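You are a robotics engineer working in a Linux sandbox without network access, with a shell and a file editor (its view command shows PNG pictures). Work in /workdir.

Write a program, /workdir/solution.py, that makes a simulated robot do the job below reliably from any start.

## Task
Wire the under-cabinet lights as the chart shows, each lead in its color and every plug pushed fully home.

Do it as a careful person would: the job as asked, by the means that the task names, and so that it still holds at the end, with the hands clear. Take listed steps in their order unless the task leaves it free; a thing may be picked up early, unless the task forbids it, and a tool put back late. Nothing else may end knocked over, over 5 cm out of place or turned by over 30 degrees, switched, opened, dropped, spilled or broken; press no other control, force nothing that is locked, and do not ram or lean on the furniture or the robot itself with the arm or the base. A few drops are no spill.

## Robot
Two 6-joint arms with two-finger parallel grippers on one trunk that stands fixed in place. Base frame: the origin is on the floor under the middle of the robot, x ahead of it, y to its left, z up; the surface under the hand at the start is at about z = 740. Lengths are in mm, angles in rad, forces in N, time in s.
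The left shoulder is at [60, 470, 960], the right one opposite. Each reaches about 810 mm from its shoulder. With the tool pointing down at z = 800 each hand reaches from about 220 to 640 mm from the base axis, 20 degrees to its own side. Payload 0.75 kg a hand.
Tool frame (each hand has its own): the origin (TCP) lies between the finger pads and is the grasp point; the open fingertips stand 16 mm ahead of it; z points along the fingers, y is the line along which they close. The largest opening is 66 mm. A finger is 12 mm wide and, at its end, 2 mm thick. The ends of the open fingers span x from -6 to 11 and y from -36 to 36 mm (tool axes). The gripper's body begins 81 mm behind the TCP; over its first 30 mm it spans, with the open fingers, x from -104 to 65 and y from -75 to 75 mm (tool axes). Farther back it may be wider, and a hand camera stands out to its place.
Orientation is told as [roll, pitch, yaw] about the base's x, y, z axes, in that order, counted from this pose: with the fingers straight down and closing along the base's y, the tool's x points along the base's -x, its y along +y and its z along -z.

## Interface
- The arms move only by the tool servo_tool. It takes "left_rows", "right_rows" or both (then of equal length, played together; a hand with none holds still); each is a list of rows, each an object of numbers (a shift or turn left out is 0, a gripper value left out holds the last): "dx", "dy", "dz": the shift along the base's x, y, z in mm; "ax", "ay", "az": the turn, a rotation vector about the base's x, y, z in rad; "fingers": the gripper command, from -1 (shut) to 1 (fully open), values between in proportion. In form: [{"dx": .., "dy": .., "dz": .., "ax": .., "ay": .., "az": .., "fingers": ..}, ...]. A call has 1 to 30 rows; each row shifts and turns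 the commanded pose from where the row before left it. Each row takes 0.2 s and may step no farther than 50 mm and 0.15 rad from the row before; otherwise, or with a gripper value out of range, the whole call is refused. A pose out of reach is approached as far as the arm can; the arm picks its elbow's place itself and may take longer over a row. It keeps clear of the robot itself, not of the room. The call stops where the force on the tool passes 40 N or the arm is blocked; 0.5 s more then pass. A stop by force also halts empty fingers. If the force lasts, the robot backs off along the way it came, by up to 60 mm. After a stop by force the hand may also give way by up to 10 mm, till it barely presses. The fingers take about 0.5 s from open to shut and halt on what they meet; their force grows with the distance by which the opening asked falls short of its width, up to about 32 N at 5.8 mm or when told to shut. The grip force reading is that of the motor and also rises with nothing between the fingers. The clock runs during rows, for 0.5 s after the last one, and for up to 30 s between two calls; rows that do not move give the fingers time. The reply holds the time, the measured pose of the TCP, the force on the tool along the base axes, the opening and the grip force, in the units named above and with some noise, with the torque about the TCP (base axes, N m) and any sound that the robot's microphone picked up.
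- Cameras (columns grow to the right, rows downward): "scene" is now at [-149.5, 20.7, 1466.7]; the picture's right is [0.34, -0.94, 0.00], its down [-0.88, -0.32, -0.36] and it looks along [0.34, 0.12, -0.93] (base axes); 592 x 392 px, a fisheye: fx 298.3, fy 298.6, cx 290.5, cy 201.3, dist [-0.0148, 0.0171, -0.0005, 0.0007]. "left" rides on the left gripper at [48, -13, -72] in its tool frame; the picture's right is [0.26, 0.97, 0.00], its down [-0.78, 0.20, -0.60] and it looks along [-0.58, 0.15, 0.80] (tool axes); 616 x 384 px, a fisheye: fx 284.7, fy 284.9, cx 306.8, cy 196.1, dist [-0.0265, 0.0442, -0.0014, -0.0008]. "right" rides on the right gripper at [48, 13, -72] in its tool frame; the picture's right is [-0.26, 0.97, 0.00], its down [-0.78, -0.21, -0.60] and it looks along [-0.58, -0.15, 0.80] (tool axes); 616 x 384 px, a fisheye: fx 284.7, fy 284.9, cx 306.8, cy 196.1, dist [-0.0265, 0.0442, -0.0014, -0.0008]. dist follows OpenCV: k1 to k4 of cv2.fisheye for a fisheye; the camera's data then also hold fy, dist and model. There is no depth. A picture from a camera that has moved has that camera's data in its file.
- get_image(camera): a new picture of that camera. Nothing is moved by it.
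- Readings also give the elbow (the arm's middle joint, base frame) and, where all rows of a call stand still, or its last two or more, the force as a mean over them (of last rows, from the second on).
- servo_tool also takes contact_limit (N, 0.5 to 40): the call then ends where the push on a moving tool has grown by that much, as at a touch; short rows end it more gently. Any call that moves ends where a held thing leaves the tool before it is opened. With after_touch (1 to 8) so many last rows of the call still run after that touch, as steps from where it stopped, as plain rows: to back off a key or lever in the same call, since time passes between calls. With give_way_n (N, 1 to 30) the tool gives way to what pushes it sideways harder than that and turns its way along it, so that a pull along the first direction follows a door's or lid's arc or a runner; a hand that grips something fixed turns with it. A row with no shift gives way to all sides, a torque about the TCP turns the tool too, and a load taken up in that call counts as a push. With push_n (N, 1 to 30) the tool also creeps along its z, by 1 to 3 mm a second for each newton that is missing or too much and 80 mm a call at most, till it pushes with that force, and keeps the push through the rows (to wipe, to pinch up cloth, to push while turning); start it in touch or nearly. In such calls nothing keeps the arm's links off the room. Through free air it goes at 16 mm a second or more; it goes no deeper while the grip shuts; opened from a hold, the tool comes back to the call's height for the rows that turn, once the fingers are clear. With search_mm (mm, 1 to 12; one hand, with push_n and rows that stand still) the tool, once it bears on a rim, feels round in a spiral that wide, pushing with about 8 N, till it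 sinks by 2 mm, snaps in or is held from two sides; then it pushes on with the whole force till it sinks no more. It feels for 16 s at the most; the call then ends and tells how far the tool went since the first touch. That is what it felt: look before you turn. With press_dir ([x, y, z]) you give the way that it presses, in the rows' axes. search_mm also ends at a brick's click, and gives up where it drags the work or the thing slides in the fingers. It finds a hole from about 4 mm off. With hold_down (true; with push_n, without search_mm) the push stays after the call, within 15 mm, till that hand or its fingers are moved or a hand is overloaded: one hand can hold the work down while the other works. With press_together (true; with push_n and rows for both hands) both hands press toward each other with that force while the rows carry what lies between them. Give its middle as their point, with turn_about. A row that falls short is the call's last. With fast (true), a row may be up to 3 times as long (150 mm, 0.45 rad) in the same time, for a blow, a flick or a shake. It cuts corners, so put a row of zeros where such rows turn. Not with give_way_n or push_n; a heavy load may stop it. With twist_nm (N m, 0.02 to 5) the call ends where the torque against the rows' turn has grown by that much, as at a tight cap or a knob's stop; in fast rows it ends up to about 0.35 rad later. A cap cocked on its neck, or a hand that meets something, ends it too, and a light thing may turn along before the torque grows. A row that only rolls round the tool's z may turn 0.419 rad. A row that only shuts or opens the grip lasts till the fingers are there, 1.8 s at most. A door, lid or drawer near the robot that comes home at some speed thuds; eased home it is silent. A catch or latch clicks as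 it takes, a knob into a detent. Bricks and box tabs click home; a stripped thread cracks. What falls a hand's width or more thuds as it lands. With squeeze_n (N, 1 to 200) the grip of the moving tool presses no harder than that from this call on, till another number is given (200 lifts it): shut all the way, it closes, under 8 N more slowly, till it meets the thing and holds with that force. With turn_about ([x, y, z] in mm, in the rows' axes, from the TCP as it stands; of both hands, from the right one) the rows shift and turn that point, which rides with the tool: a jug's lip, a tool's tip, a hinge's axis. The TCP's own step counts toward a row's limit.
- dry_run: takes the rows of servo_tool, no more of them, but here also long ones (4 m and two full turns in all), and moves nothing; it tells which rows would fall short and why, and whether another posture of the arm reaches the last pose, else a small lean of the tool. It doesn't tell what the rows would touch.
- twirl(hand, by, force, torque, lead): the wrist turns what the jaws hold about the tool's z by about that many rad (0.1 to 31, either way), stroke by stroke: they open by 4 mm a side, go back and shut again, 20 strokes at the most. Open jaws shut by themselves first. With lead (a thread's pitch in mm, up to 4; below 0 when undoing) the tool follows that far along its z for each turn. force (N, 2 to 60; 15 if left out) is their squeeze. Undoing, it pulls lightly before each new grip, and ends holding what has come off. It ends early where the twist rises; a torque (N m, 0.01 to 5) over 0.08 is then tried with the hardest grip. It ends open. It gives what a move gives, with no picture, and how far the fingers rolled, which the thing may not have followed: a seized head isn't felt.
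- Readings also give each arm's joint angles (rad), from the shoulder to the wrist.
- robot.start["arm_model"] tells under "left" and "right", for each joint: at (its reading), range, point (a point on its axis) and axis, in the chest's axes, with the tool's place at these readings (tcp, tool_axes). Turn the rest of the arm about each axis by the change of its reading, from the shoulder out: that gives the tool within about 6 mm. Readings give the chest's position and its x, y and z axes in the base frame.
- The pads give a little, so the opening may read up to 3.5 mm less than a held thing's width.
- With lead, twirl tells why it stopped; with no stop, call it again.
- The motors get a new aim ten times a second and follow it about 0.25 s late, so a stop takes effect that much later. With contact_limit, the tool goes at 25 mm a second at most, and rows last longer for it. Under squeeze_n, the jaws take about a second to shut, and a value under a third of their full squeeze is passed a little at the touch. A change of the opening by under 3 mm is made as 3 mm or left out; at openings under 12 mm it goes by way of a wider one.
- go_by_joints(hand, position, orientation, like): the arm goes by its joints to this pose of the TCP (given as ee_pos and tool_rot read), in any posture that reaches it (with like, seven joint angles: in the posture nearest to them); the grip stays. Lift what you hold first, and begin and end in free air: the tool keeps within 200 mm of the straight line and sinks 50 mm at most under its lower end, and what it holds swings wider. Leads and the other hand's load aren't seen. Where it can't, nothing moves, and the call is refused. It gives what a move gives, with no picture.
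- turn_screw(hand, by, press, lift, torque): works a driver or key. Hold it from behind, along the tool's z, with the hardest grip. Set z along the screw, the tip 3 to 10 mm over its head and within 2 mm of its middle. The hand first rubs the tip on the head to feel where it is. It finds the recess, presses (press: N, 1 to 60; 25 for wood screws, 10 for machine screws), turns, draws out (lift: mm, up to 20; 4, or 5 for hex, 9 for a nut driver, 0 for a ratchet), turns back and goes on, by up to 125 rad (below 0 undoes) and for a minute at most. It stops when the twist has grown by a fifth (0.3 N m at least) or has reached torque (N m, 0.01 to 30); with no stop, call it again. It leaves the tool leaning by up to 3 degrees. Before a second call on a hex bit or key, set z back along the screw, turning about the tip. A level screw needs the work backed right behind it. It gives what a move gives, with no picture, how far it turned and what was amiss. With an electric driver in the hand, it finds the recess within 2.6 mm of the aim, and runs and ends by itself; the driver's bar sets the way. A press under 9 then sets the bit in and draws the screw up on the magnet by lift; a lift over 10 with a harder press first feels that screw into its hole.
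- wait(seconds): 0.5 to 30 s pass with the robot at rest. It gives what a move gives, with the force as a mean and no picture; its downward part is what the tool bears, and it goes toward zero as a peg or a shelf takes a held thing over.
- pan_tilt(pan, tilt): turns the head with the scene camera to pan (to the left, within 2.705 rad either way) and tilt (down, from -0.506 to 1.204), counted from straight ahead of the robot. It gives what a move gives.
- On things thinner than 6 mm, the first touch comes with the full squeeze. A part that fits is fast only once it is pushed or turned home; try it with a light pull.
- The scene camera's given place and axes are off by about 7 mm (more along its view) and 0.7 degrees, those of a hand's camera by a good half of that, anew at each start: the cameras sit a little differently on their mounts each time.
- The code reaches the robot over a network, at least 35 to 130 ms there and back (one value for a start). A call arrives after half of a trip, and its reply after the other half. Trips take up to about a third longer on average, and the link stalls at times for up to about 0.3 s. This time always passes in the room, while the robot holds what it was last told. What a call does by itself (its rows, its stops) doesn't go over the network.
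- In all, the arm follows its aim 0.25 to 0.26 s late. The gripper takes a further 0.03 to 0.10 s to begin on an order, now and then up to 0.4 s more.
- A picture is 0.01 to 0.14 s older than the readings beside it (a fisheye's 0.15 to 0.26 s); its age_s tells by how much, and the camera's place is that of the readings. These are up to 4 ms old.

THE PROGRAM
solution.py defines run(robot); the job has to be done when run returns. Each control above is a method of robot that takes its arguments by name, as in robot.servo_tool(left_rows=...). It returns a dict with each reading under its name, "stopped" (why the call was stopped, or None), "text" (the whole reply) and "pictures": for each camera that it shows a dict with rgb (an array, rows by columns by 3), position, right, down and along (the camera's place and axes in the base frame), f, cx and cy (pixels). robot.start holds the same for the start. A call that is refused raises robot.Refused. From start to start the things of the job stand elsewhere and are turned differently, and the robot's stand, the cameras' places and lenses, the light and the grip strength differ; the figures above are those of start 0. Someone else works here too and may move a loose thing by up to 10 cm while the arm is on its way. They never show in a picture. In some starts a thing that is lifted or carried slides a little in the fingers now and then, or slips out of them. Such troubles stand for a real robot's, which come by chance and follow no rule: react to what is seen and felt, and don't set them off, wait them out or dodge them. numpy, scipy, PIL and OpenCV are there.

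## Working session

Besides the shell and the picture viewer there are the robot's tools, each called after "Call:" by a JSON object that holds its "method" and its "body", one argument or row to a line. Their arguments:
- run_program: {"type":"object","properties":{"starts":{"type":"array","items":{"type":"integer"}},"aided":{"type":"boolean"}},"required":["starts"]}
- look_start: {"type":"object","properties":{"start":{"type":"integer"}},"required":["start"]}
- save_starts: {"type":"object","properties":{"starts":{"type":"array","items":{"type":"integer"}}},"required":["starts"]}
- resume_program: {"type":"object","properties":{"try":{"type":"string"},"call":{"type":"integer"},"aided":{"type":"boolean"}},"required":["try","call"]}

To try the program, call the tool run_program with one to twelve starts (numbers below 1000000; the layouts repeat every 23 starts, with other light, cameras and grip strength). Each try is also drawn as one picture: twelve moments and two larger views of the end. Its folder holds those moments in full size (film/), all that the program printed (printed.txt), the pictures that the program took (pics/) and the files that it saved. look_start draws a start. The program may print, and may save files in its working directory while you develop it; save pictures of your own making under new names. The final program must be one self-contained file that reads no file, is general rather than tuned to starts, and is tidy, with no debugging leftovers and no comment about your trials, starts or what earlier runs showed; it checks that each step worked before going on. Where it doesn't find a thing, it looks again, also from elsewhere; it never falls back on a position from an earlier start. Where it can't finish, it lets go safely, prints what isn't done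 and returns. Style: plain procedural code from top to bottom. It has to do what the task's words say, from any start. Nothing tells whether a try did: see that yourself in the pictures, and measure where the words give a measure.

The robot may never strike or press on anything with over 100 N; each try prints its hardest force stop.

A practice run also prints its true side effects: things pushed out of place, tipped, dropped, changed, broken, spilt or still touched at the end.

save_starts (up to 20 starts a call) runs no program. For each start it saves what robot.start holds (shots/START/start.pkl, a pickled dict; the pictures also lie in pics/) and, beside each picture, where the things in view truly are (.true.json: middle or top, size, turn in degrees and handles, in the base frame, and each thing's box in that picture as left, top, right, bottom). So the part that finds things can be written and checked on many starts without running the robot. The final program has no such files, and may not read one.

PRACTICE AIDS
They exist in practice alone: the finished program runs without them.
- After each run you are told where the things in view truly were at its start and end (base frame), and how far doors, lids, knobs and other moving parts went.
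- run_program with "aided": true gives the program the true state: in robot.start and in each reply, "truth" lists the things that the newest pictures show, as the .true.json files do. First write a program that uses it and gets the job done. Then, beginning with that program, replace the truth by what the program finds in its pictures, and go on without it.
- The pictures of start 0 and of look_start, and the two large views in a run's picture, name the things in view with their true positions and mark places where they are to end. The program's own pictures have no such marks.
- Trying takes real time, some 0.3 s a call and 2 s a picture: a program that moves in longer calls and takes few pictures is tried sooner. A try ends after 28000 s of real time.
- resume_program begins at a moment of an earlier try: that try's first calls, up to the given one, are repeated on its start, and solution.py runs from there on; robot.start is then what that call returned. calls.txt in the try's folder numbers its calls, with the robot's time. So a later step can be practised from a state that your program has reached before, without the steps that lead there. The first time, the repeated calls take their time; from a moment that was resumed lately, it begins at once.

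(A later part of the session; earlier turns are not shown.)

```bash
cd /workdir && ls && wc -l src/*.py && cat src/00_head.py src/10_geom.py src/20_edges.py
```

```text
ana1.py
ana2.py
ana3.py
ana4.py
ba.pkl
ba.py
build.sh
cam.py
ctl.py
dbg.py
dev.py
exp1.py
exp2.py
exp3.py
exp4.py
exp5.py
exp_head.py
frame.pkl
kin.py
load.py
mont.py
mos.py
mos2.py
mos3.py
pics
plot.py
runs
shots
solution.py
src
start0
t1.py
t10.py
t2.py
t3.py
t4.py
t5.py
t6.py
t7.py
t8.py
t9.py
v
   50 src/00_head.py
   76 src/10_geom.py
  177 src/20_edges.py
   52 src/25_fingers.py
   26 src/30_rail.py
  166 src/40_arm.py
   84 src/50_plug.py
   98 src/55_cable.py
   85 src/60_plan.py
  188 src/70_act.py
   72 src/80_main.py
 1074 total
"""Wire the under-cabinet lights: find each lead, take its plugs one by one and push them into their sockets."""
import itertools

import cv2
import numpy as np

TABLE_Z = 740.0
SOCKET_Z = 772.0
UP = np.array([0.0, 0.0, 1.0])
TOOL_DOWN = np.diag([-1.0, 1.0, -1.0])
SIDE = {"left": 1, "right": -1}

# The rail's frame has its origin in the splitter's socket 1, x into the sockets, y to the left, z up.
# Each device: its right and left end, its colour, and its sockets as label: y.
DEVICES = {
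    "driver": (318, 428, (35, 35, 35), {"OUT": 353}),
    "dimmer": (201, 285, (105, 105, 105), {"IN": 263, "OUT": 223}),
    "light 1": (99, 167, (165, 160, 150), {"1": 133}),
    "splitter": (-89, 65, (22, 55, 90), {"IN": 44, "1": 0, "2": -34, "3": -68}),
    "light 2": (-196, -128, (165, 160, 150), {"2": -162}),
    "light 3": (-302, -234, (165, 160, 150), {"3": -268}),
}
DEVICE_BOTTOM, DEVICE_TOP, DEVICE_DEPTH = -19.0, 25.5, 63.0
BENCH, BENCH_NEAR, BENCH_RIGHT, BENCH_LEFT = TABLE_Z - SOCKET_Z, -275.0, -330.0, 450.0
BODY, PIN_TIP = 14.0, 23.0  # from the middle of a plug's body to its ends and to its pin's tip
CHART = [
    ("black", ("driver", "OUT"), ("dimmer", "IN")),
    ("black", ("dimmer", "OUT"), ("splitter", "IN")),
    ("white", ("light 1", "1"), ("splitter", "1")),
    ("white", ("splitter", "2"), ("light 2", "2")),
    ("white", ("splitter", "3"), ("light 3", "3")),
]
# Outlines of the labels over the sockets, clockwise, in mm to the right of and above the socket.
LABELS = {
    "IN": [[(-8.8, 8.9), (-8.8, 21.9), (-6.2, 21.9), (-6.2, 8.9)],
           [(-3.2, 8.9), (-3.2, 21.9), (0, 21.9), (5.8, 12.2), (5.8, 21.9), (8.2, 21.9), (8.2, 8.9), (4.9, 8.9),
            (-0.8, 18.7), (-0.8, 8.9)]],
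    "OUT": [[(-13.3, 15.6), (-12.3, 19), (-8.9, 20.4), (-5.4, 19), (-4.4, 15.6), (-5.5, 12.3), (-8.9, 11), (-12.3, 12.3)],
            [(-11.4, 15.6), (-10.8, 13.3), (-8.9, 12.5), (-6.9, 13.3), (-6.3, 15.6), (-6.9, 18), (-8.9, 18.9), (-10.8, 18)],
            [(-2.9, 20.2), (-1.1, 20.2), (-1.1, 13.8), (0.9, 12.5), (2.9, 13.8), (2.9, 20.2), (4.9, 20.2), (4.9, 13.8),
             (3.7, 11.7), (1, 10.9), (-1.8, 11.7), (-2.9, 13.8)],
            [(6, 20.2), (13.4, 20.2), (13.4, 18.7), (10.6, 18.7), (10.6, 11.1), (8.8, 11.1), (8.8, 18.7), (6, 18.7)]],
    "1": [[(-4.3, 8.9), (-4.3, 10.8), (-1, 10.8), (-1, 19.7), (-4.2, 17.9), (-4.2, 19.9), (-0.9, 21.9), (1.6, 21.9),
           (1.6, 10.8), (4.6, 10.8), (4.6, 8.9)]],
    "2": [[(-4.9, 8.9), (-4.9, 10.8), (-3.4, 13.1), (0.9, 16.9), (1.6, 18.6), (-0.2, 20.1), (-2.1, 18.2), (-4.7, 18.4),
           (-3.2, 21.3), (-0.2, 22.1), (3, 21.2), (4.2, 18.4), (3.2, 15.7), (-1.9, 11), (4.4, 11), (4.4, 8.9)]],
    "3": [[(-4.9, 12.4), (-2.3, 12.6), (-0.2, 10.8), (1.9, 12.6), (0.8, 14.3), (-1.5, 14.5), (-1.5, 16.6), (0.6, 16.9),
           (1.6, 18.4), (-0.2, 20.1), (-2.1, 18.4), (-4.7, 18.6), (-3.2, 21.3), (-0.2, 22.1), (3, 21.3), (4.2, 18.7),
           (2.1, 15.6), (4.6, 12.5), (3.3, 9.6), (-0.2, 8.6), (-3.5, 9.6)]],
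}


# ---------------------------------------------------------------- geometry

def unit(v):
    v = np.asarray(v, float)
    return v / (np.linalg.norm(v, axis=-1, keepdims=True) + 1e-12)


def turn(vector):
    return cv2.Rodrigues(np.array(vector, float))[0]


def turn_of(matrix):
    """The rotation vector of a rotation by less than half a turn."""
    axis = np.array([matrix[2, 1] - matrix[1, 2], matrix[0, 2] - matrix[2, 0], matrix[1, 0] - matrix[0, 1]]) / 2
    return unit(axis) * np.arctan2(np.linalg.norm(axis), (np.trace(matrix) - 1) / 2)


def frame(position=(0, 0, 0), rotation=np.eye(3)):
    pose = np.eye(4)
    pose[:3, :3], pose[:3, 3] = rotation, position
    return pose


def offset(six):
    return frame(six[:3], turn(six[3:]))


def posed(position, yaw=0.0, roll=0.0, pitch=0.0):
    """A frame turned by yaw, then rolled about its x, then with its x raised by pitch."""
    return frame(position, turn([0, 0, yaw]) @ turn([roll, 0, 0]) @ turn([0, -pitch, 0]))


def inverse(pose):
    return frame(-pose[:3, 3] @ pose[:3, :3], pose[:3, :3].T)


def apply(pose, points):
    return np.asarray(points, float) @ pose[:3, :3].T + pose[:3, 3]


def difference(goal, pose):
    return np.r_[goal[:3, 3] - pose[:3, 3], turn_of(goal[:3, :3] @ pose[:3, :3].T)]


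def shifted(pose, shift):
    return frame(pose[:3, 3] + shift, pose[:3, :3])


def wrapped(angle):
    return (angle + np.pi) % (2 * np.pi) - np.pi


def squared(matrix):
    u, _, v = np.linalg.svd(matrix)
    return u @ v


def camera_frame(picture):
    return frame(picture["position"], squared(np.array([picture["right"], picture["down"], picture["along"]]).T))


def project(picture, points):
    """Pixels of points given in the camera's frame."""
    radius = np.hypot(points[..., 0], points[..., 1]) + 1e-9
    angle = np.arctan2(radius, points[..., 2])
    k, a2 = picture["dist"], np.minimum(angle, 1.5) ** 2
    scale = angle * (1 + a2 * (k[0] + a2 * (k[1] + a2 * (k[2] + a2 * k[3])))) / radius
    return np.stack([picture["cx"] + picture["f"] * scale * points[..., 0],
                     picture["cy"] + picture["fy"] * scale * points[..., 1]], -1)


def sample(image, pixels):
    """The image's values at an array of pixels of shape (rows, columns, 2); zero outside."""
    return cv2.remap(image, pixels.astype(np.float32), None, cv2.INTER_LINEAR)


# ---------------------------------------------------------------- edge models and their fit to a picture
# An edge model has one row a point: place (3), tangent (3), outward direction (3), radius, the least cosine between
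# the outward direction and the silhouette's, the colour step on going outward (3), and a weight.

def edge(start, end, outward, step, spacing, radius=0.0, cosine=-1.0, weight=1.0):
    start, end = np.array(start, float), np.array(end, float)
    count = max(1, round(np.linalg.norm(end - start) / spacing))
    points = start + (end - start) * ((np.arange(count) + 0.5) / count)[:, None]
    rest = np.r_[unit(end - start), unit(outward), radius, cosine, unit(step), weight]
    return np.c_[points, np.tile(rest, (count, 1))]


def box_edges(low, high, radius, spacing, style):
    """The twelve edges of a rounded box; style(outward) gives an edge's colour step and weight."""
    low, high, edges = np.array(low) + radius, np.array(high) - radius, []
    for outward in itertools.product((-1, 0, 1), repeat=3):
        if np.abs(outward).sum() == 2:
            step, weight = style(outward)
            if weight:
                sign = np.array(outward)
                edges.append(edge(np.where(sign > 0, high, low), np.where(sign < 0, low, high), sign, step, spacing,
                                  radius, 0.72, weight))
    return edges


def printed_edges(outline, y, step, weight):
    points = [np.array([0, y - right, up]) for right, up in outline]
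    return [edge(a, b, np.cross(b - a, [1, 0, 0]), step, 2.2, weight=weight)
            for a, b in zip(points, points[1:] + points[:1])]


def rail_model(labels):
    wood, bench, edges = np.array([125, 92, 58]), np.array([85, 98, 70]), []
    for right, left, colour, sockets in DEVICES.values():
        def style(outward):
            if outward[2] == 1:
                return bench - colour, 0.1 * (not labels)
            return wood - colour, 0.25 * (outward[0] == -1 or outward[2] == -1)
        edges += box_edges([0, right, DEVICE_BOTTOM], [DEVICE_DEPTH, left, DEVICE_TOP], 2.0, 4.0, style)
        for label, y in sockets.items():
            if labels:
                ink = np.ones(3) * (1 if colour[0] > 80 else -1)
                for outline in LABELS[label]:
                    edges += printed_edges(outline, y, ink, 1.0)
                hole = [(3.2 * np.sin(a), 3.2 * np.cos(a)) for a in np.arange(14) * np.pi / 7]
                edges += printed_edges(hole, y, np.ones(3), 2.0)
    edges.append(edge([-1, -316, -32], [-1, 442, -32], [0, 0, -1], [-1, 0, 0.1], 7.0, weight=0.15))
    return np.vstack(edges)


def seen_edges(picture, model, pose, mask):
    """The model's edge points in view: rows, places in the camera's frame, pixels and outward normals in the picture."""
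    rotation = pose[:3, :3].T
    points, tangent, outward = apply(pose, model[:, :3]), model[:, 3:6] @ rotation, model[:, 6:9] @ rotation
    side = unit(np.cross(tangent, points))
    cosine = (side * outward).sum(1)
    side *= np.sign(cosine)[:, None]
    points = points + side * model[:, 9:10]
    pixels = project(picture, points)
    along = unit(project(picture, points + 0.1 * tangent) - pixels)
    normal = np.c_[along[:, 1], -along[:, 0]]
    normal *= np.sign(((project(picture, points + 0.1 * side) - pixels) * normal).sum(1))[:, None]
    keep = (np.abs(cosine) > model[:, 10]) & (points[:, 2] > 0) & (sample(mask, pixels[None])[0] > 0.99)
    return model[keep], points[keep], pixels[keep], normal[keep]


def edge_offsets(picture, rows, pixels, normal, reach):
    """How far along its normal each edge lies from where it is expected, and how clear it is (0 to 1)."""
    steps = np.arange(-reach - 1.0, reach + 1.01, 0.5)
    line = pixels[:, None] + steps[None, :, None] * normal[:, None]
    sideways = np.c_[normal[:, 1], -normal[:, 0]][:, None]
    profiles = np.array([sample(picture["smooth"], line + k * sideways) for k in (-1, 0, 1)])
    slopes = profiles[:, :, 2:] - profiles[:, :, :-2]
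    slope = np.einsum("nsc,nc->ns", slopes.mean(0), rows[:, 11:14])
    skew = np.abs(np.einsum("nsc,nc->ns", (profiles[2] - profiles[0])[:, 1:-1], rows[:, 11:14])) / 2
    steps = steps[2:-2]
    middle, before, after = slope[:, 1:-1], slope[:, :-2], slope[:, 2:]
    peak = (middle >= before) & (middle > after) & (middle > 1.5 * skew[:, 1:-1])
    merit = peak * np.sqrt(middle.clip(0)) * np.exp(-0.7 * (steps / reach) ** 2)
    index = np.arange(len(rows)), merit.argmax(1)
    fine = (before - after)[index] / np.minimum(2 * (before + after - 2 * middle)[index], -1e-6)
    clear = peak[index] * np.clip(middle[index] / picture["faint"] - 0.5, 0, 1)
    return steps[index[1]] + 0.5 * fine.clip(-0.5, 0.5), clear


def pose_slopes(place, state):
    """The pose that place gives for the state, and its change with each entry of the state."""
    pose = place(state)
    return pose, np.array([difference(place(state + step), pose) for step in np.eye(len(state)) * 1e-5]).T / 1e-5


def fit(picture, model, place, prior, spread, mask, state=None, reaches=(5, 4, 3, 2, 2, 1.5)):
    """Adjusts a state until the model, at place(state) in the camera's frame, lies on the picture's edges.

    Returns the state, its covariance, the weight of the edges found and their share of those in view."""
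    state = np.array(prior if state is None else state, float)
    knowledge, covariance, found, share = np.linalg.inv(spread), spread, 0.0, 0.0
    for reach in reaches:
        pose, slopes = pose_slopes(place, state)
        rows, points, pixels, normal = seen_edges(picture, model, pose, mask)
        if len(rows) < 6:
            return state, spread, 0.0, 0.0
        miss, clear = edge_offsets(picture, rows, pixels, normal, reach)
        push = np.stack([((project(picture, points + step) - pixels) * normal).sum(1) for step in np.eye(3) * 0.01], 1) * 100
        jacobian = np.c_[push, np.cross(points - pose[:3, 3], push)] @ slopes
        change = np.zeros(len(state))
        for tolerance in (reach, reach / 2, reach / 3, reach / 3):
            rest = miss - jacobian @ change
            weight = clear * rows[:, 14] / (1 + (rest / tolerance) ** 2) ** 2
            weight = weight / (0.3 + 0.008 * weight.sum())
            covariance = np.linalg.inv(knowledge + jacobian.T @ (weight[:, None] * jacobian))
            change = covariance @ (jacobian.T @ (weight * miss) + knowledge @ (prior - state))
        state = state + change
        found = (clear * rows[:, 14] * (np.abs(miss - jacobian @ change) < 1.0)).sum()
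        share = found / rows[:, 14].sum()
    return state, covariance, found, share


def likely_states(picture, model, place, prior, spread, mask, reach, count):
    """Slides the model over the picture, a little turned and scaled as the spread allows; the best few states."""
    pose, slopes = pose_slopes(place, prior)
    rows, points, pixels, normal = seen_edges(picture, model, pose, mask)
    if len(rows) < 6:
        return [prior]
    pick = slice(None, None, 1 + len(rows) // 220)
    rows, points, pixels, normal = rows[pick], points[pick], pixels[pick], normal[pick]
    push = np.stack([project(picture, points + step) - pixels for step in np.eye(3) * 0.01], 2) * 100
    flow = np.concatenate([push, np.cross((points - pose[:3, 3])[:, None], push)], 2) @ slopes
    root = np.linalg.cholesky(spread)
    mean_flow = flow.mean(0) @ root
    slide = root @ np.linalg.pinv(mean_flow)
    still = root @ (np.eye(len(prior)) - np.linalg.pinv(mean_flow) @ mean_flow)
    _, sizes, modes = np.linalg.svd(flow.reshape(-1, len(prior)) @ still / np.sqrt(len(rows)), full_matrices=False)
    levels = [np.linspace(-2, 2, 2 * n + 1) if n else [0] for n in np.minimum(sizes[:2] / 1.3, (9, 2)[:len(sizes)]).astype(int)]
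    margin, options = reach + 2, []
    blurred = cv2.GaussianBlur(picture["smooth"], (0, 0), 1.0)
    gradient = np.dstack([cv2.Sobel(blurred, -1, 1, 0), cv2.Sobel(blurred, -1, 0, 1)]) * mask[..., None] / (8 * picture["faint"])
    gradient = np.pad(gradient, ((margin, margin), (margin, margin), (0, 0)))
    filters = (normal[:, :, None] * rows[:, None, 11:14]).reshape(-1, 6).astype(np.float32)
    grid = np.stack(np.meshgrid(*[np.arange(-reach, reach + 1)] * 2), -1)
    penalty = np.einsum("yxi,ij,yxj->yx", grid, np.linalg.inv(mean_flow @ mean_flow.T + np.eye(2)), grid)
    for level in itertools.product(*levels):
        state = prior + still @ (np.array(level) @ modes[:2])
        corners = np.round(pixels + flow @ (state - prior)).astype(int).clip(0, np.array(mask.shape[::-1]) - 1) + 2
        score = np.zeros(penalty.shape, np.float32)
        for (u, v), weights, weight in zip(corners, filters, np.sqrt(rows[:, 14])):
            score += np.float32(weight) * (gradient[v:v + 2 * reach + 1, u:u + 2 * reach + 1] @ weights).clip(-0.5, 1)
        score -= (0.3 * (penalty + np.sum(np.square(level)))).astype(np.float32)
        peaks = np.argwhere(score == cv2.dilate(score, np.ones((9, 9))))
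        options += [(score[v, u], state + slide @ grid[v, u]) for v, u in peaks]
    best = []
    for _, state in sorted(options, key=lambda option: -option[0])[:300]:
        if len(best) < count and all(np.linalg.norm(flow @ (state - other), axis=1).mean() > 4 for other in best):
            best.append(state)
    return best


def search(picture, model, place, prior, spread, mask, reach, count=2):
    """As fit, for a model that may lie up to reach pixels from where the prior puts it."""
    starts = likely_states(picture, model, place, prior, spread, mask, reach, count)
    return max((fit(picture, model, place, prior, spread, mask, state) for state in starts), key=lambda result: result[2])


def prepared(picture):
    picture = dict(picture, smooth=cv2.GaussianBlur(picture["rgb"].astype(np.float32), (0, 0), 0.6))
    picture["faint"] = max(3.0, 0.04 * float(np.percentile(picture["smooth"], 75)))
    rows, columns = np.indices(picture["rgb"].shape[:2])
    inside = np.hypot(columns - picture["cx"], rows - picture["cy"]) < 300
    inside[:4] = inside[-4:] = inside[:, :4] = inside[:, -4:] = False
    picture["inside"] = inside.astype(np.float32)
    return picture


RAIL_OUTLINE = rail_model(labels=False)
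RAIL = rail_model(labels=True)
```

```bash
cd /workdir && cat src/25_fingers.py src/30_rail.py src/40_arm.py
```

```text
# ---------------------------------------------------------------- the fingers in the hand's camera
# Points of a finger are given as x, distance outward from its pad, and z, in the tool's frame.

FINGER_EDGES = [((8.14, 0, 16), (-1.53, 0, 16), (0, -1, 1), 1.0),
                ((-1.53, 0, 16), (-22.76, 5.66, -45), (-1, -1, 0), 3.0),
                ((8.14, 2.71, 16), (17.82, 21, -30), (1, 1, 0), 3.0)]
FINGER_PARTS = [
    [(8.2, 0, 16), (-1.5, 0, 16), (8.2, 2.8, 16), (-27, 6.9, -57), (-23, 7.5, -63), (19, 8, -60), (19.8, 6, -39), (19.8, 24.5, -38)],
    [(17 + 10.5 * np.cos(a), u, -50 + 10.5 * np.sin(a)) for a in np.arange(12) * np.pi / 6 for u in (7, 27)],
    [(x, u, z) for x in (-19, 19.5) for u in (8, 27) for z in (-57, -84)],
]


def on_finger(point, side, width):
    return np.array([point[0], side * (width / 2 + point[1]), point[2]])


def finger_model(width):
    return np.vstack([edge(on_finger(start, side, width), on_finger(end, side, width), on_finger(outward, side, 0), np.ones(3), spacing)
                      for side in (1, -1) for start, end, outward, spacing in FINGER_EDGES])


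def without(picture, mask, pose, solids, margin):
    """The mask less the convex solids, given by their corners in a frame that has this pose in the camera's."""
    hidden = np.zeros(mask.shape, np.uint8)
    for solid in solids:
        points = apply(pose, solid)
        points = points[points[:, 2] > 0.5]
        if len(points) > 2:
            outline = points[cv2.convexHull((points[:, :2] / points[:, 2:]).astype(np.float32), returnPoints=False)[:, 0]]
            outline = np.linspace(outline, np.roll(outline, -1, 0), 16, axis=1).reshape(-1, 3)
            cv2.fillPoly(hidden, [np.round(project(picture, outline)).astype(np.int32)], 1)
    return mask * (1 - cv2.dilate(hidden, cv2.getStructuringElement(cv2.MORPH_ELLIPSE, (2 * margin + 1,) * 2)))


def corners(*spans):
    return np.array(list(itertools.product(*spans)), float)


def gripper_solids(width):
    fingers = [[on_finger(point, side, width) for point in part] for part in FINGER_PARTS for side in (1, -1)]
    return fingers + [corners((-60, 12), (-75, 75), (-81, -90))]


def mount_from_fingers(picture, given, width):
    """The camera's frame in the tool's, from where the open fingers show; None if they are not made out."""
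    spread = np.diag([4, 4, 7, 0.007, 0.007, 0.007]) ** 2
    state, _, _, share = search(picture, finger_model(width), lambda state: inverse(given @ offset(state)), np.zeros(6), spread,
                                picture["inside"], 45, 4)
    return given @ offset(state) if share > 0.7 else None


# ---------------------------------------------------------------- the rail with the devices

def plan_view(picture, camera, image, corner, shape, scale, height):
    """The image as seen from above on a level plane: row and column count steps of scale mm in x and y from the corner."""
    rows, columns = np.indices(shape)
    points = np.stack([corner[0] + rows * scale, corner[1] + columns * scale, np.full(shape, height)], -1)
    return sample(image, project(picture, apply(inverse(camera), points)))


def rail_in_scene(picture):
    """The rail's frame as the head's camera sees it, found by the blue splitter; None if it is not in view."""
    camera, corner, scale = camera_frame(picture), np.array([300.0, -500.0]), 3.0
    view = plan_view(picture, camera, picture["smooth"], corner, (180, 334), scale, SOCKET_Z + DEVICE_TOP)
    blue = ((view[..., 2] - view[..., 0]) / (view.sum(2) + 30) > 0.05).astype(np.uint8)
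    _, _, blobs, middles = cv2.connectedComponentsWithStats(cv2.morphologyEx(blue, cv2.MORPH_CLOSE, np.ones((7, 7))))
    best = (15.0, None)
    for blob, middle in zip(blobs[1:], middles[1:]):
        for yaw in (-0.12, 0.0, 0.12) * int(blob[4] * scale ** 2 > 3500):
            def place(state):
                return inverse(camera) @ posed([*state[:2], SOCKET_Z], state[2]) @ frame([-18, 12, 0])
            prior = np.r_[corner + middle[::-1] * scale, yaw]
            state, _, found, _ = search(picture, RAIL_OUTLINE, place, prior, np.diag([15, 15, 0.05]) ** 2, picture["inside"], 12)
            best = max(best, (found, camera @ place(state)), key=lambda option: option[0])
    return best[1]


# ---------------------------------------------------------------- the arms
# From here on poses are in the rail's frame. An arm's error holds six joint offsets and the offset of its base.

JOINTS = [0, 1, 3, 4, 5, 6]
FRICTION = np.array([0.0025, 0.017, 0.005, 0.002, 0.004, 0.004])
ERROR_SPREAD = np.array([0.018, 0.012, 0.015, 0.06, 0.03, 0.045, 12, 12, 1.5, 0.002, 0.002, 0.012])


def read_pose(reply, hand):
    roll, pitch, yaw = reply[hand + "_tool_rot"]
    return frame(reply[hand + "_ee_pos"], turn([0, 0, yaw]) @ turn([0, pitch, 0]) @ turn([roll, 0, 0]) @ TOOL_DOWN)


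def new_arm(start, hand):
    model, chest = start["arm_model"][hand], frame(start["chest position"], np.transpose(start["chest axes"]))
    return {"at": np.array(model["at"])[JOINTS], "limits": np.array(model["range"])[JOINTS],
            "points": apply(chest, model["point"])[JOINTS], "axes": unit(np.array(model["axis"])[JOINTS] @ chest[:3, :3].T),
            "home": chest @ frame(model["tcp"], squared(np.transpose(model["tool_axes"]))),
            "given": inverse(read_pose(start, hand)) @ camera_frame(start["pictures"][hand]), "mount": None, "located": False,
            "aim": read_pose(start, hand), "friction": FRICTION.copy(), "way": np.zeros(6),
            "joints": np.array(model["at"])[JOINTS], "error": np.zeros(12), "spread": np.diag(ERROR_SPREAD ** 2)}


def forward(arm, joints):
    """The tool's pose in the robot's frame, and its change with each joint."""
    chain, points, axes = np.eye(4), [], []
    for point, axis, angle in zip(arm["points"], arm["axes"], joints - arm["at"]):
        points.append(apply(chain, point))
        axes.append(chain[:3, :3] @ axis)
        rotation = turn(axis * angle)
        chain = chain @ frame(point - rotation @ point, rotation)
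    pose = chain @ arm["home"]
    return pose, np.vstack([np.cross(axes, pose[:3, 3] - points).T, np.transpose(axes)])


def backward(arm, goal, joints):
    """The joints, near those given, that bring the tool closest to the goal, and by how many mm it falls short."""
    scale = np.array([1, 1, 1, 200, 200, 200])
    for _ in range(30):
        pose, jacobian = forward(arm, joints)
        miss, jacobian = difference(goal, pose) * scale, jacobian * scale[:, None]
        step = np.linalg.solve(jacobian.T @ jacobian + 4 * np.eye(6), jacobian.T @ miss)
        if np.abs(step).max() < 1e-5:
            break
        joints = np.clip(joints + step * min(1, 0.4 / np.abs(step).max()), *arm["limits"].T)
    return joints, np.linalg.norm(miss)


def true_tool(rig, hand, error=None):
    arm = rig[hand]
    error = arm["error"] if error is None else error
    return offset(error[6:]) @ rig["base"] @ forward(arm, arm["joints"] + error[:6])[0]


def joints_for(rig, hand, goal, near):
    arm = rig[hand]
    joints, short = backward(arm, inverse(offset(arm["error"][6:]) @ rig["base"]) @ goal, near + arm["error"][:6])
    return joints - arm["error"][:6], short


def note_pose(arm, pose, near):
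    """Takes up a new reading; the arm's error is less certain the farther it has moved."""
    joints = backward(arm, pose, near)[0]
    moved = joints - arm["joints"]
    way = np.where(np.abs(moved) > 0.0015, np.sign(moved), arm["way"])
    arm["spread"] = arm["spread"] + np.diag(np.r_[0.006 ** 2 * np.abs(moved).mean() + 0.002 ** 2 * (way != arm["way"]), np.zeros(6)])
    arm["joints"], arm["way"] = joints, way


def play(rig, hand, aims, fingers=None, **options):
    """Takes the commanded pose through the aims, given in the robot's frame. Returns why it stopped, if it did."""
    arm, rows = rig[hand], []
    for aim in aims:
        change = difference(aim, arm["aim"])
        count = int(max(np.linalg.norm(change[:3]) / 45, np.linalg.norm(change[3:]) / 0.14)) + 1
        row = dict(zip(("dx", "dy", "dz", "ax", "ay", "az"), map(float, change / count)))
        rows += [row if fingers is None else dict(row, fingers=fingers)] * count
        arm["aim"] = aim
    for first in range(0, len(rows), 30):
        reply = rig["reply"] = rig["robot"].servo_tool(**{hand + "_rows": rows[first:first + 30]}, **options)
        note_pose(arm, read_pose(reply, hand), np.array(reply[hand + "_joint angles"])[JOINTS])
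        rig["heard"] += str(reply.get("heard") or "")
        if reply["stopped"]:
            arm["aim"] = read_pose(reply, hand)
            break
    return reply["stopped"]


def between(start, goal, step):
    change = difference(goal, start)
    count = int(max(np.linalg.norm(change[:3]), 280 * np.linalg.norm(change[3:])) / step) + 1
    return [frame(start[:3, 3] + change[:3] * share, turn(change[3:] * share) @ start[:3, :3])
            for share in np.arange(1, count + 1) / count]


def move(rig, hand, *goals, step=28.0, learn=0.7, fingers=None, **options):
    """Goes through the goals on straight lines. Each joint is led by as much as its friction holds it back.

    What the joints miss the last goal by tells where the commanded pose really lies; in touch, learn has to be 0."""
    arm, aims = rig[hand], []
    joints, way = arm["joints"], arm["way"]
    for start, goal in zip((true_tool(rig, hand),) + goals, goals):
        for pose in between(start, goal, step):
            before, joints = joints, joints_for(rig, hand, pose, joints)[0]
            moving = np.abs(joints - before) > 0.0005
            way = np.where(moving, np.sign(joints - before), way)
            lead = arm["friction"] * way * np.where(moving, 1, 0.5)
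            aims.append(forward(arm, joints + lead)[0])
    stopped = play(rig, hand, aims, fingers, **options)
    miss = arm["joints"] - joints
    if learn and not stopped and np.abs(miss).max() < 0.08:
        arm["aim"] = forward(arm, joints + lead + learn * miss)[0]
        arm["friction"] = np.clip(arm["friction"] - 0.12 * (miss * way * moving).clip(-0.004, 0.004), 0.5 * FRICTION, 1.6 * FRICTION)
    trace("move", hand, rig, goals[-1], miss, way * moving)
    return stopped


def off_by(rig, hand, goal):
    miss = difference(goal, true_tool(rig, hand))
    return np.linalg.norm(miss[:3]) + 20 * np.linalg.norm(miss[3:])


def settle(rig, hand, goal, tolerance, tries=4, **options):
    for _ in range(tries):
        if move(rig, hand, goal, **options) or off_by(rig, hand, goal) < tolerance:
            break
    return off_by(rig, hand, goal) < tolerance


def set_fingers(rig, hand, opening):
    play(rig, hand, [rig[hand]["aim"]] * 2, fingers=opening / 33 - 1)
    return rig["reply"][hand + "_width"]


def locate(rig, hand, picture, held=None):
    """Gives the picture its true camera. Where it shows enough of the rail, the arm's error is corrected by it."""
    arm, picture, width = rig[hand], prepared(picture), rig["reply"][hand + "_width"]
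    note_pose(arm, camera_frame(picture) @ inverse(arm["given"]), arm["joints"])
    if arm["mount"] is None:
        arm["mount"] = mount_from_fingers(picture, arm["given"], width)
    mount = arm["given"] if arm["mount"] is None else arm["mount"]

    def place(error):
        return inverse(true_tool(rig, hand, error) @ mount)
    mask = picture["free"] = without(picture, picture["inside"], inverse(mount), gripper_solids(width), 3)
    mask = without(picture, mask, place(arm["error"]), [apply(pose, PLUG_SOLID) for pose in rig["plugged"].values()], 2)
    if held is not None:
        mask = without(picture, mask, inverse(mount) @ held, [PLUG_SOLID], 3)
    searches = [(arm["spread"], 14, 2, 20)] * arm["located"] + [(np.diag(ERROR_SPREAD ** 2), 55, 8, 90)]
    for spread, reach, count, least in searches:
        error, spread, found, share = search(picture, RAIL, place, arm["error"], spread, mask, reach, count)
        picture["located"] = found > least and share > 0.6
        trace("look", hand, rig, picture, found, share, error)
        if picture["located"]:
            arm["error"], arm["spread"], arm["located"] = error, spread, True
        if picture["located"] or found <= 120 * share:
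            break
    picture["camera"] = true_tool(rig, hand) @ mount
    return picture


def look(rig, hand, held=None):
    play(rig, hand, [rig[hand]["aim"]])
    return locate(rig, hand, rig["robot"].get_image(camera=hand)["pictures"][hand], held)
```

```bash
cd /workdir && cat src/50_plug.py src/55_cable.py src/60_plan.py
```

```text
# ---------------------------------------------------------------- plugs
# A plug's frame has its origin in the middle of its body and x along its pin.

def plug_model(colour):
    step = np.ones(3) * (1 if colour == "black" else -1)
    edges = box_edges([-BODY, -7, -7], [BODY, 7, 7], 1.7, 2.0, lambda outward: (step, 1.0))
    for side in (1, -1):
        edges.append(edge([BODY + 4, 0, 0], [PIN_TIP - 2, 0, 0], [0, side, 0], -np.ones(3), 1.0, 2.0, 0.0, 0.6))
        edges += [edge([-BODY - back, 0, 0], [-BODY - back - 1, 0, 0], [0, side, 0], step, 1.0, 4.5 - 0.15 * back, 0.0, 0.7)
                  for back in (2, 4, 6, 8, 10)]
    edges.append(edge([PIN_TIP - 2, -0.5, 0], [PIN_TIP - 2, 0.5, 0], [1, 0, 0], -np.ones(3), 0.5, 2.0, 0.0, 0.6))
    return np.vstack(edges)


PLUGS = {colour: plug_model(colour) for colour in ("black", "white")}
PLUG_SOLID = np.vstack([corners((-BODY, BODY), (-7, 7), (-7, 7)), corners((-BODY - 14, PIN_TIP), (-3, 3), (-3, 3))])
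PLAN_CORNER, PLAN_SHAPE = np.array([-420.0, -470.0]), (430, 1060)


def lying(state):
    """The pose of a plug on the bench from x, y, heading and, if given, its lift, roll and pitch."""
    x, y, heading, lift, roll, pitch = np.r_[state, np.zeros(6 - len(state))]
    return posed([x, y, BENCH + 7 + lift], heading, roll, pitch)


def bench_view(picture):
    """Adds views from above, a pixel to the mm: what is seen, and how much lighter or darker it is than its surround."""
    def plan(image):
        return plan_view(picture, picture["camera"], image, PLAN_CORNER, PLAN_SHAPE, 1.0, BENCH + 2)
    rows, columns = np.indices(PLAN_SHAPE)
    eye = picture["camera"][:3, 3]
    steep = np.hypot(rows + PLAN_CORNER[0] - eye[0], columns + PLAN_CORNER[1] - eye[1]) < 1.7 * (eye[2] - BENCH)
    seen = (plan(picture["free"]) > 0.99) & steep
    shade = np.log(plan(picture["smooth"]) @ np.float32([0, 0.5, 0.5]) + 8)
    picture["seen"] = cv2.erode(seen.astype(np.uint8), np.ones((3, 3))).astype(np.float32)
    for colour, sign in (("white", 1), ("black", -1)):
        level = sign * shade
        for kind, size in (("thin", 11), ("thick", 31)):
            ground = cv2.dilate(cv2.erode(np.where(seen, level, np.float32(9)), np.ones((size, size))), np.ones((size, size)))
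            picture[colour, kind] = np.clip(level - ground, 0, None) * picture["seen"]
    return picture


def plug_near(picture, colour, spot):
    """The pose in which a plug lying within a few mm of the spot best suits the picture's edges, and how well."""
    view, model = inverse(picture["camera"]), PLUGS[colour]
    shifts = corners(np.arange(-9, 10, 1.5), np.arange(-9, 10, 1.5), [0])
    flow = project(picture, apply(view, shifts + [*spot, BENCH + 7])) - project(picture, apply(view, [*spot, BENCH + 7]))
    grey, options = np.log(picture["smooth"].mean(2) + 8), []
    for heading in np.arange(24) * np.pi / 12:
        rows, _, pixels, normal = seen_edges(picture, model, view @ lying([*spot, heading]), picture["free"])
        if len(rows) > 20:
            step = sample(grey, (pixels + 1.7 * normal) + flow[:, None]) - sample(grey, (pixels - 1.7 * normal) + flow[:, None])
            score = np.clip(step * np.sign(rows[:, 11]) / 0.35, -1, 1) @ rows[:, 14]
            options.append((score.max(), np.r_[spot + shifts[score.argmax(), :2], heading]))
    starts = [state for _, state in sorted(options, key=lambda option: -option[0])[:2]]
    starts += [state + [0, 0, np.pi] for state in starts[:1]]
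    fits = [fit(picture, model, lambda state: view @ lying(state), start, np.diag([4, 4, 0.2]) ** 2, picture["free"], reaches=(3, 2, 1.5))
            for start in starts]
    return max(fits, key=lambda result: result[2], default=(None, None, 0.0, 0.0))


def loose_plugs(pictures, colour):
    """The plugs of a colour that lie on the bench, the clearest first."""
    sightings = []
    for picture in pictures:
        depth = cv2.GaussianBlur(cv2.distanceTransform((picture[colour, "thick"] > 0.4).astype(np.uint8), cv2.DIST_L2, 5), (0, 0), 2)
        eye = picture["camera"][:3, 3]
        for peak in np.argwhere((depth > 4.2) & (depth == cv2.dilate(depth, np.ones((13, 13))))):
            spot = eye[:2] + (PLAN_CORNER + peak - eye[:2]) * (1 - 5 / (eye[2] - BENCH))
            if BENCH_NEAR - 15 < spot[0] < -8 and BENCH_RIGHT - 15 < spot[1] < BENCH_LEFT + 15:
                state, _, found, share = plug_near(picture, colour, spot)
                if found > 22 and share > 0.5:
                    sightings.append((found * share, state))
    plugs = []
    for worth, state in sorted(sightings, key=lambda sighting: -sighting[0]):
        same = [plug for plug in plugs if np.linalg.norm(plug["state"][:2] - state[:2]) < 12]
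        if same:
            same[0]["views"].append((worth, state))
        else:
            plugs.append({"colour": colour, "state": state, "worth": worth, "views": [(worth, state)]})
    return plugs


# ---------------------------------------------------------------- cords

CORD_LENGTH, CORD_STEP = 320.0, 8.0
LEVELS = BENCH + 2 + 3.0 * np.arange(-5, 17)


def cord_evidence(pictures, colour):
    """For each level and each place of the plan, how much the pictures that see it show a cord there (0 to 1)."""
    shown, seen = np.full((2, len(LEVELS), *PLAN_SHAPE), 0.01, np.float32)
    for picture in pictures:
        eye = picture["camera"][:3, 3] - [*PLAN_CORNER, BENCH + 2]
        ridge = cv2.GaussianBlur(np.clip(picture[colour, "thin"] / 0.5, 0, 1), (0, 0), 1.0)
        for index, level in enumerate(LEVELS):
            scale = 1 - (level - BENCH - 2) / eye[2]
            warp = np.array([[scale, 0, eye[1] * (1 - scale)], [0, scale, eye[0] * (1 - scale)]])
            shown[index] += cv2.warpAffine(ridge, warp, PLAN_SHAPE[::-1])
            seen[index] += cv2.warpAffine(picture["seen"], warp, PLAN_SHAPE[::-1])
    return shown / (seen + 0.02)


def follow_cord(evidence, plug):
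    """The likeliest courses of the half of a cord next to a plug: their points, last headings and scores."""
    tail = apply(plug, [-BODY - 12, 0, 0])
    turns, climbs = corners(np.arange(-6, 7) * 0.06, (-1, 0, 1)).T
    begin = corners((-1.5, 0, 1.5), (-0.1, 0, 0.1))
    points = (tail + begin[:, :1] * plug[:3, 1])[:, None]
    heading = np.arctan2(-plug[1, 0], -plug[0, 0]) + begin[:, 1]
    score, bend = np.zeros((2, len(begin)))
    for _ in range(round(CORD_LENGTH / 2 / CORD_STEP)):
        course = heading[:, None] + turns
        run = np.sqrt(CORD_STEP ** 2 - (3 * climbs) ** 2)
        steps = np.stack([run * np.cos(course - turns / 2), run * np.sin(course - turns / 2), 3 * climbs + 0 * course], -1)
        gain = score[:, None] - 1.5 * turns ** 2 - 4 * (turns - bend[:, None]) ** 2 - 0.04 * np.abs(climbs)
        for share in (0.5, 1.0):
            ends = points[:, -1:] + share * steps
            cell = np.round((ends - [*PLAN_CORNER, LEVELS[0]]) / [1, 1, 3]).astype(int).clip(0, [*np.subtract(PLAN_SHAPE, 1), len(LEVELS) - 1])
            gain += 0.5 * evidence[cell[..., 2], cell[..., 0], cell[..., 1]]
        gain -= 0.004 * np.abs(ends[..., 2] - BENCH - 2) + 0.5 * ((ends[..., 2] < BENCH) & (ends[..., 0] > BENCH_NEAR))
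        order = np.argsort(-gain, axis=None)[:6000]
        keys = np.c_[cell.reshape(-1, 3)[order] // [3, 3, 2], np.floor(course.ravel()[order] / 0.15)] @ [1e9, 1e6, 1e4, 1]
        parent, choice = np.unravel_index(order[np.sort(np.unique(keys, return_index=True)[1])[:500]], gain.shape)
        points = np.concatenate([points[parent], ends[parent, choice][:, None]], 1)
        heading, bend, score = course[parent, choice], turns[choice], gain[parent, choice]
    return points, heading, score


def join_cord(first, second):
    """The best cord made of two halves: its mean score a step, and its points."""
    (points, heading, score), (other_points, other_heading, other_score) = first, second
    gap = other_points[None, :, -1] - points[:, None, -1]
    kink = wrapped(other_heading[None] + np.pi - heading[:, None])
    cos, sin = np.cos(heading[:, None] + kink / 2), np.sin(heading[:, None] + kink / 2)
    along, across = gap[..., 0] * cos + gap[..., 1] * sin, gap[..., 1] * cos - gap[..., 0] * sin
    steps = 2 * (points.shape[1] - 1)
    total = (score[:, None] + other_score[None] - ((along + steps * CORD_STEP - CORD_LENGTH) / 8) ** 2 - (across / 3) ** 2
             - (gap[..., 2] / 6) ** 2 - (kink / (0.3 + np.abs(along) / 40)) ** 2)
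    one, other = np.unravel_index(total.argmax(), total.shape)
    return total[one, other] / steps, np.vstack([points[one], other_points[other][::-1]])


def pairings(cords, count, taken=frozenset()):
    """All sets of up to count cords that share no plug."""
    yield []
    for index, cord in enumerate(cords if count else []):
        if not taken & cord["plugs"]:
            for rest in pairings(cords[index + 1:], count - 1, taken | cord["plugs"]):
                yield [cord] + rest


def find_leads(pictures, colour, count, fixed):
    """Up to count leads of a colour, each with its two plugs' poses and its cord; fixed is a plugged end that one must have.

    Also tells by how much this reading beats the best one that gives the fixed end another mate."""
    evidence, ends = cord_evidence(pictures, colour), []
    if fixed is not None:
        ends.append((-1, fixed, 0.0))
    for index, plug in enumerate(loose_plugs(pictures, colour)[:2 * count + 3]):
        doubt = max(0.0, 30 - plug["worth"]) / 120
        ends += [(index, lying(plug["state"]), doubt), (index, lying(plug["state"] + [0, 0, np.pi]), doubt + 0.1)]
    halves, cords = [follow_cord(evidence, pose) for _, pose, _ in ends], []
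    for one, other in itertools.combinations(range(len(ends)), 2):
        if ends[one][0] != ends[other][0]:
            score, points = join_cord(halves[one], halves[other])
            score -= ends[one][2] + ends[other][2] + 0.25
            if score > 0:
                cords.append({"plugs": {ends[one][0], ends[other][0]}, "ends": [ends[one][1], ends[other][1]], "points": points, "score": score})
    cords = sorted(cords, key=lambda cord: -cord["score"])[:25]
    readings = [leads for leads in pairings(cords, count) if fixed is None or any(-1 in lead["plugs"] for lead in leads)]
    readings = sorted((sorted(leads, key=lambda lead: min(lead["plugs"])) for leads in readings), key=total_score, reverse=True) + [[]]
    rival = next(leads for leads in readings if not leads or leads[0]["plugs"] != readings[0][0]["plugs"])
    trace("leads", colour, None, readings[0], cords, ends, total_score(readings[0]) - total_score(rival))
    return readings[0], total_score(readings[0]) - total_score(rival)


def total_score(leads):
    return sum(lead["score"] for lead in leads)


# ---------------------------------------------------------------- choosing hand and grip

GRIP_OPENING, LET_GO_OPENING = 28.0, 21.0
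PITCHES, ROLLS = np.radians([8, 14, 20, 26, 32]), np.radians([-8, 0, 8, 16, 24, 32])


def socket_frame(end):
    return frame([0, DEVICES[end[0]][3][end[1]], 0])


def home_pose(end, roll=0.0, gap=BODY - PIN_TIP):
    """A plug's pose with its pin's tip so far before a socket; fully home unless the gap is given."""
    return socket_frame(end) @ posed([-PIN_TIP - gap, 0, 0], 0, roll)


def grip(pitch, along=0.0):
    """The tool's pose in a plug's frame: leaning back by pitch, its lowest corner 2.5 mm above the plug's underside."""
    pose = posed([along, 0, 0], 0, 0, pitch) @ frame([0, 0, 0], TOOL_DOWN) @ frame([-3.0, 0, -11.0])
    return shifted(pose, UP * (-4.5 - apply(pose, [8.1, 0, 16])[2]))


def parked(rig, hand):
    return rig["base"] @ frame([260, 440 * SIDE[hand], 935], TOOL_DOWN)


def hand_points(hand, width):
    fingers = [np.linspace(on_finger(start, side, width), on_finger(end, side, width), 14)
               for side in (1, -1) for start, end in (((8, 3, 16), (20, 24, -38)), ((-1.5, 2, 16), (-27, 8, -57)), ((-1.5, 3, 16), (-19, 27, -57)))]
    return np.vstack(fingers + [corners((-104, -50, 0, 65), (-75, 0, 75), (-81, -111)), corners((30, 68), (-20, 20), (-58,)) - [0, 13 * SIDE[hand], 0]])


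def room_around(rig, hand, tool, width, own=None):
    """The least distance between the hand and the devices, the plugs in them and, the fingertips apart, the bench."""
    points = apply(tool, hand_points(hand, width))
    boxes = [([0, -316, BENCH], [DEVICE_DEPTH, 442, DEVICE_TOP]), ([8, -302, BENCH], [DEVICE_DEPTH, 167, DEVICE_TOP + 10])]
    boxes += [(pose[:3, 3] - [BODY + 12, 8, 8], pose[:3, 3] + [BODY, 8, 8]) for end, pose in rig["plugged"].items() if end != own]
    room = min(np.maximum(np.subtract(low, points), points - high).max(1).min() for low, high in boxes)
    return min(room, points[-32:, 2].min() - BENCH - 8)


def strain(rig, hand, tool, width, own=None):
    """How awkward a pose of the tool is: near full reach, with the wrist straight, or close to things."""
    room = room_around(rig, hand, tool, width, own)
    if room < 0.5:
        return np.inf
    joints, short = joints_for(rig, hand, tool, rig[hand]["rest"])
    limits = rig[hand]["limits"]
    if short > 1 or joints[2] < 0.3 or (np.minimum(joints - limits[:, 0], limits[:, 1] - joints) < 0.08).any():
        return np.inf
    return (max(0, 1.1 - joints[2]) / 0.3) ** 2 + (max(0, 0.4 - joints[4]) / 0.2) ** 2 + (max(0, 5 - room) / 2) ** 2


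def grips(rig, plug):
    """The hands and pitches that reach a plug, with their cost."""
    options = [(strain(rig, hand, plug @ grip(pitch), GRIP_OPENING) + ((pitch - 0.35) / 0.15) ** 2, hand, pitch)
               for hand in SIDE for pitch in PITCHES]
    return [option for option in options if option[0] < np.inf]


def best_roll(rig, hand, end, held):
    """The cost and the roll about the pin with which a hand, holding a plug so, best brings it home."""
    return min((strain(rig, hand, home_pose(end, roll) @ inverse(held), LET_GO_OPENING, end) + (roll / 0.25) ** 2, roll)
               for roll in -SIDE[hand] * ROLLS)


def plan_insertion(rig, plug, end):
    """The cost, the hand and the pitch for taking a plug straight to a socket."""
    return min(((cost + best_roll(rig, hand, end, inverse(grip(pitch)))[0], hand, pitch) for cost, hand, pitch in grips(rig, plug)),
               default=(np.inf, None, None))


def plan_relay(rig, plug, end, leads, fixed):
    """The hand, the pitch and the free place to which to move a plug, so that it can go to its socket from there."""
    things = np.vstack([lead["points"] for lead in leads if np.linalg.norm(lead["points"][[0, -1]] - plug[:3, 3], axis=1).min() > 30]
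                       + [pose[:3, 3] for lead in leads for pose in lead["ends"] if pose is not plug])
    options, ways = [(np.inf, None, None, None)], sorted(grips(rig, plug))[:3]
    for x, y in corners((-90, -130, -170), np.arange(-80, 81, 40)):
        spot = lying([x, y + rig["base"][1, 3], 0])
        crowd = (max(0, 40 - np.linalg.norm(things[:, :2] - spot[:2, 3], axis=1).min()) / 8) ** 2
        if fixed is None or np.linalg.norm(spot[:3, 3] - fixed[:3, 3]) < 0.75 * CORD_LENGTH:
            onward = plan_insertion(rig, spot, end)[0] + crowd + np.linalg.norm(spot[:3, 3] - plug[:3, 3]) / 100
            options += [(onward + cost + strain(rig, hand, spot @ grip(pitch), GRIP_OPENING), hand, pitch, spot) for cost, hand, pitch in ways]
    return min(options, key=lambda option: option[0])
```

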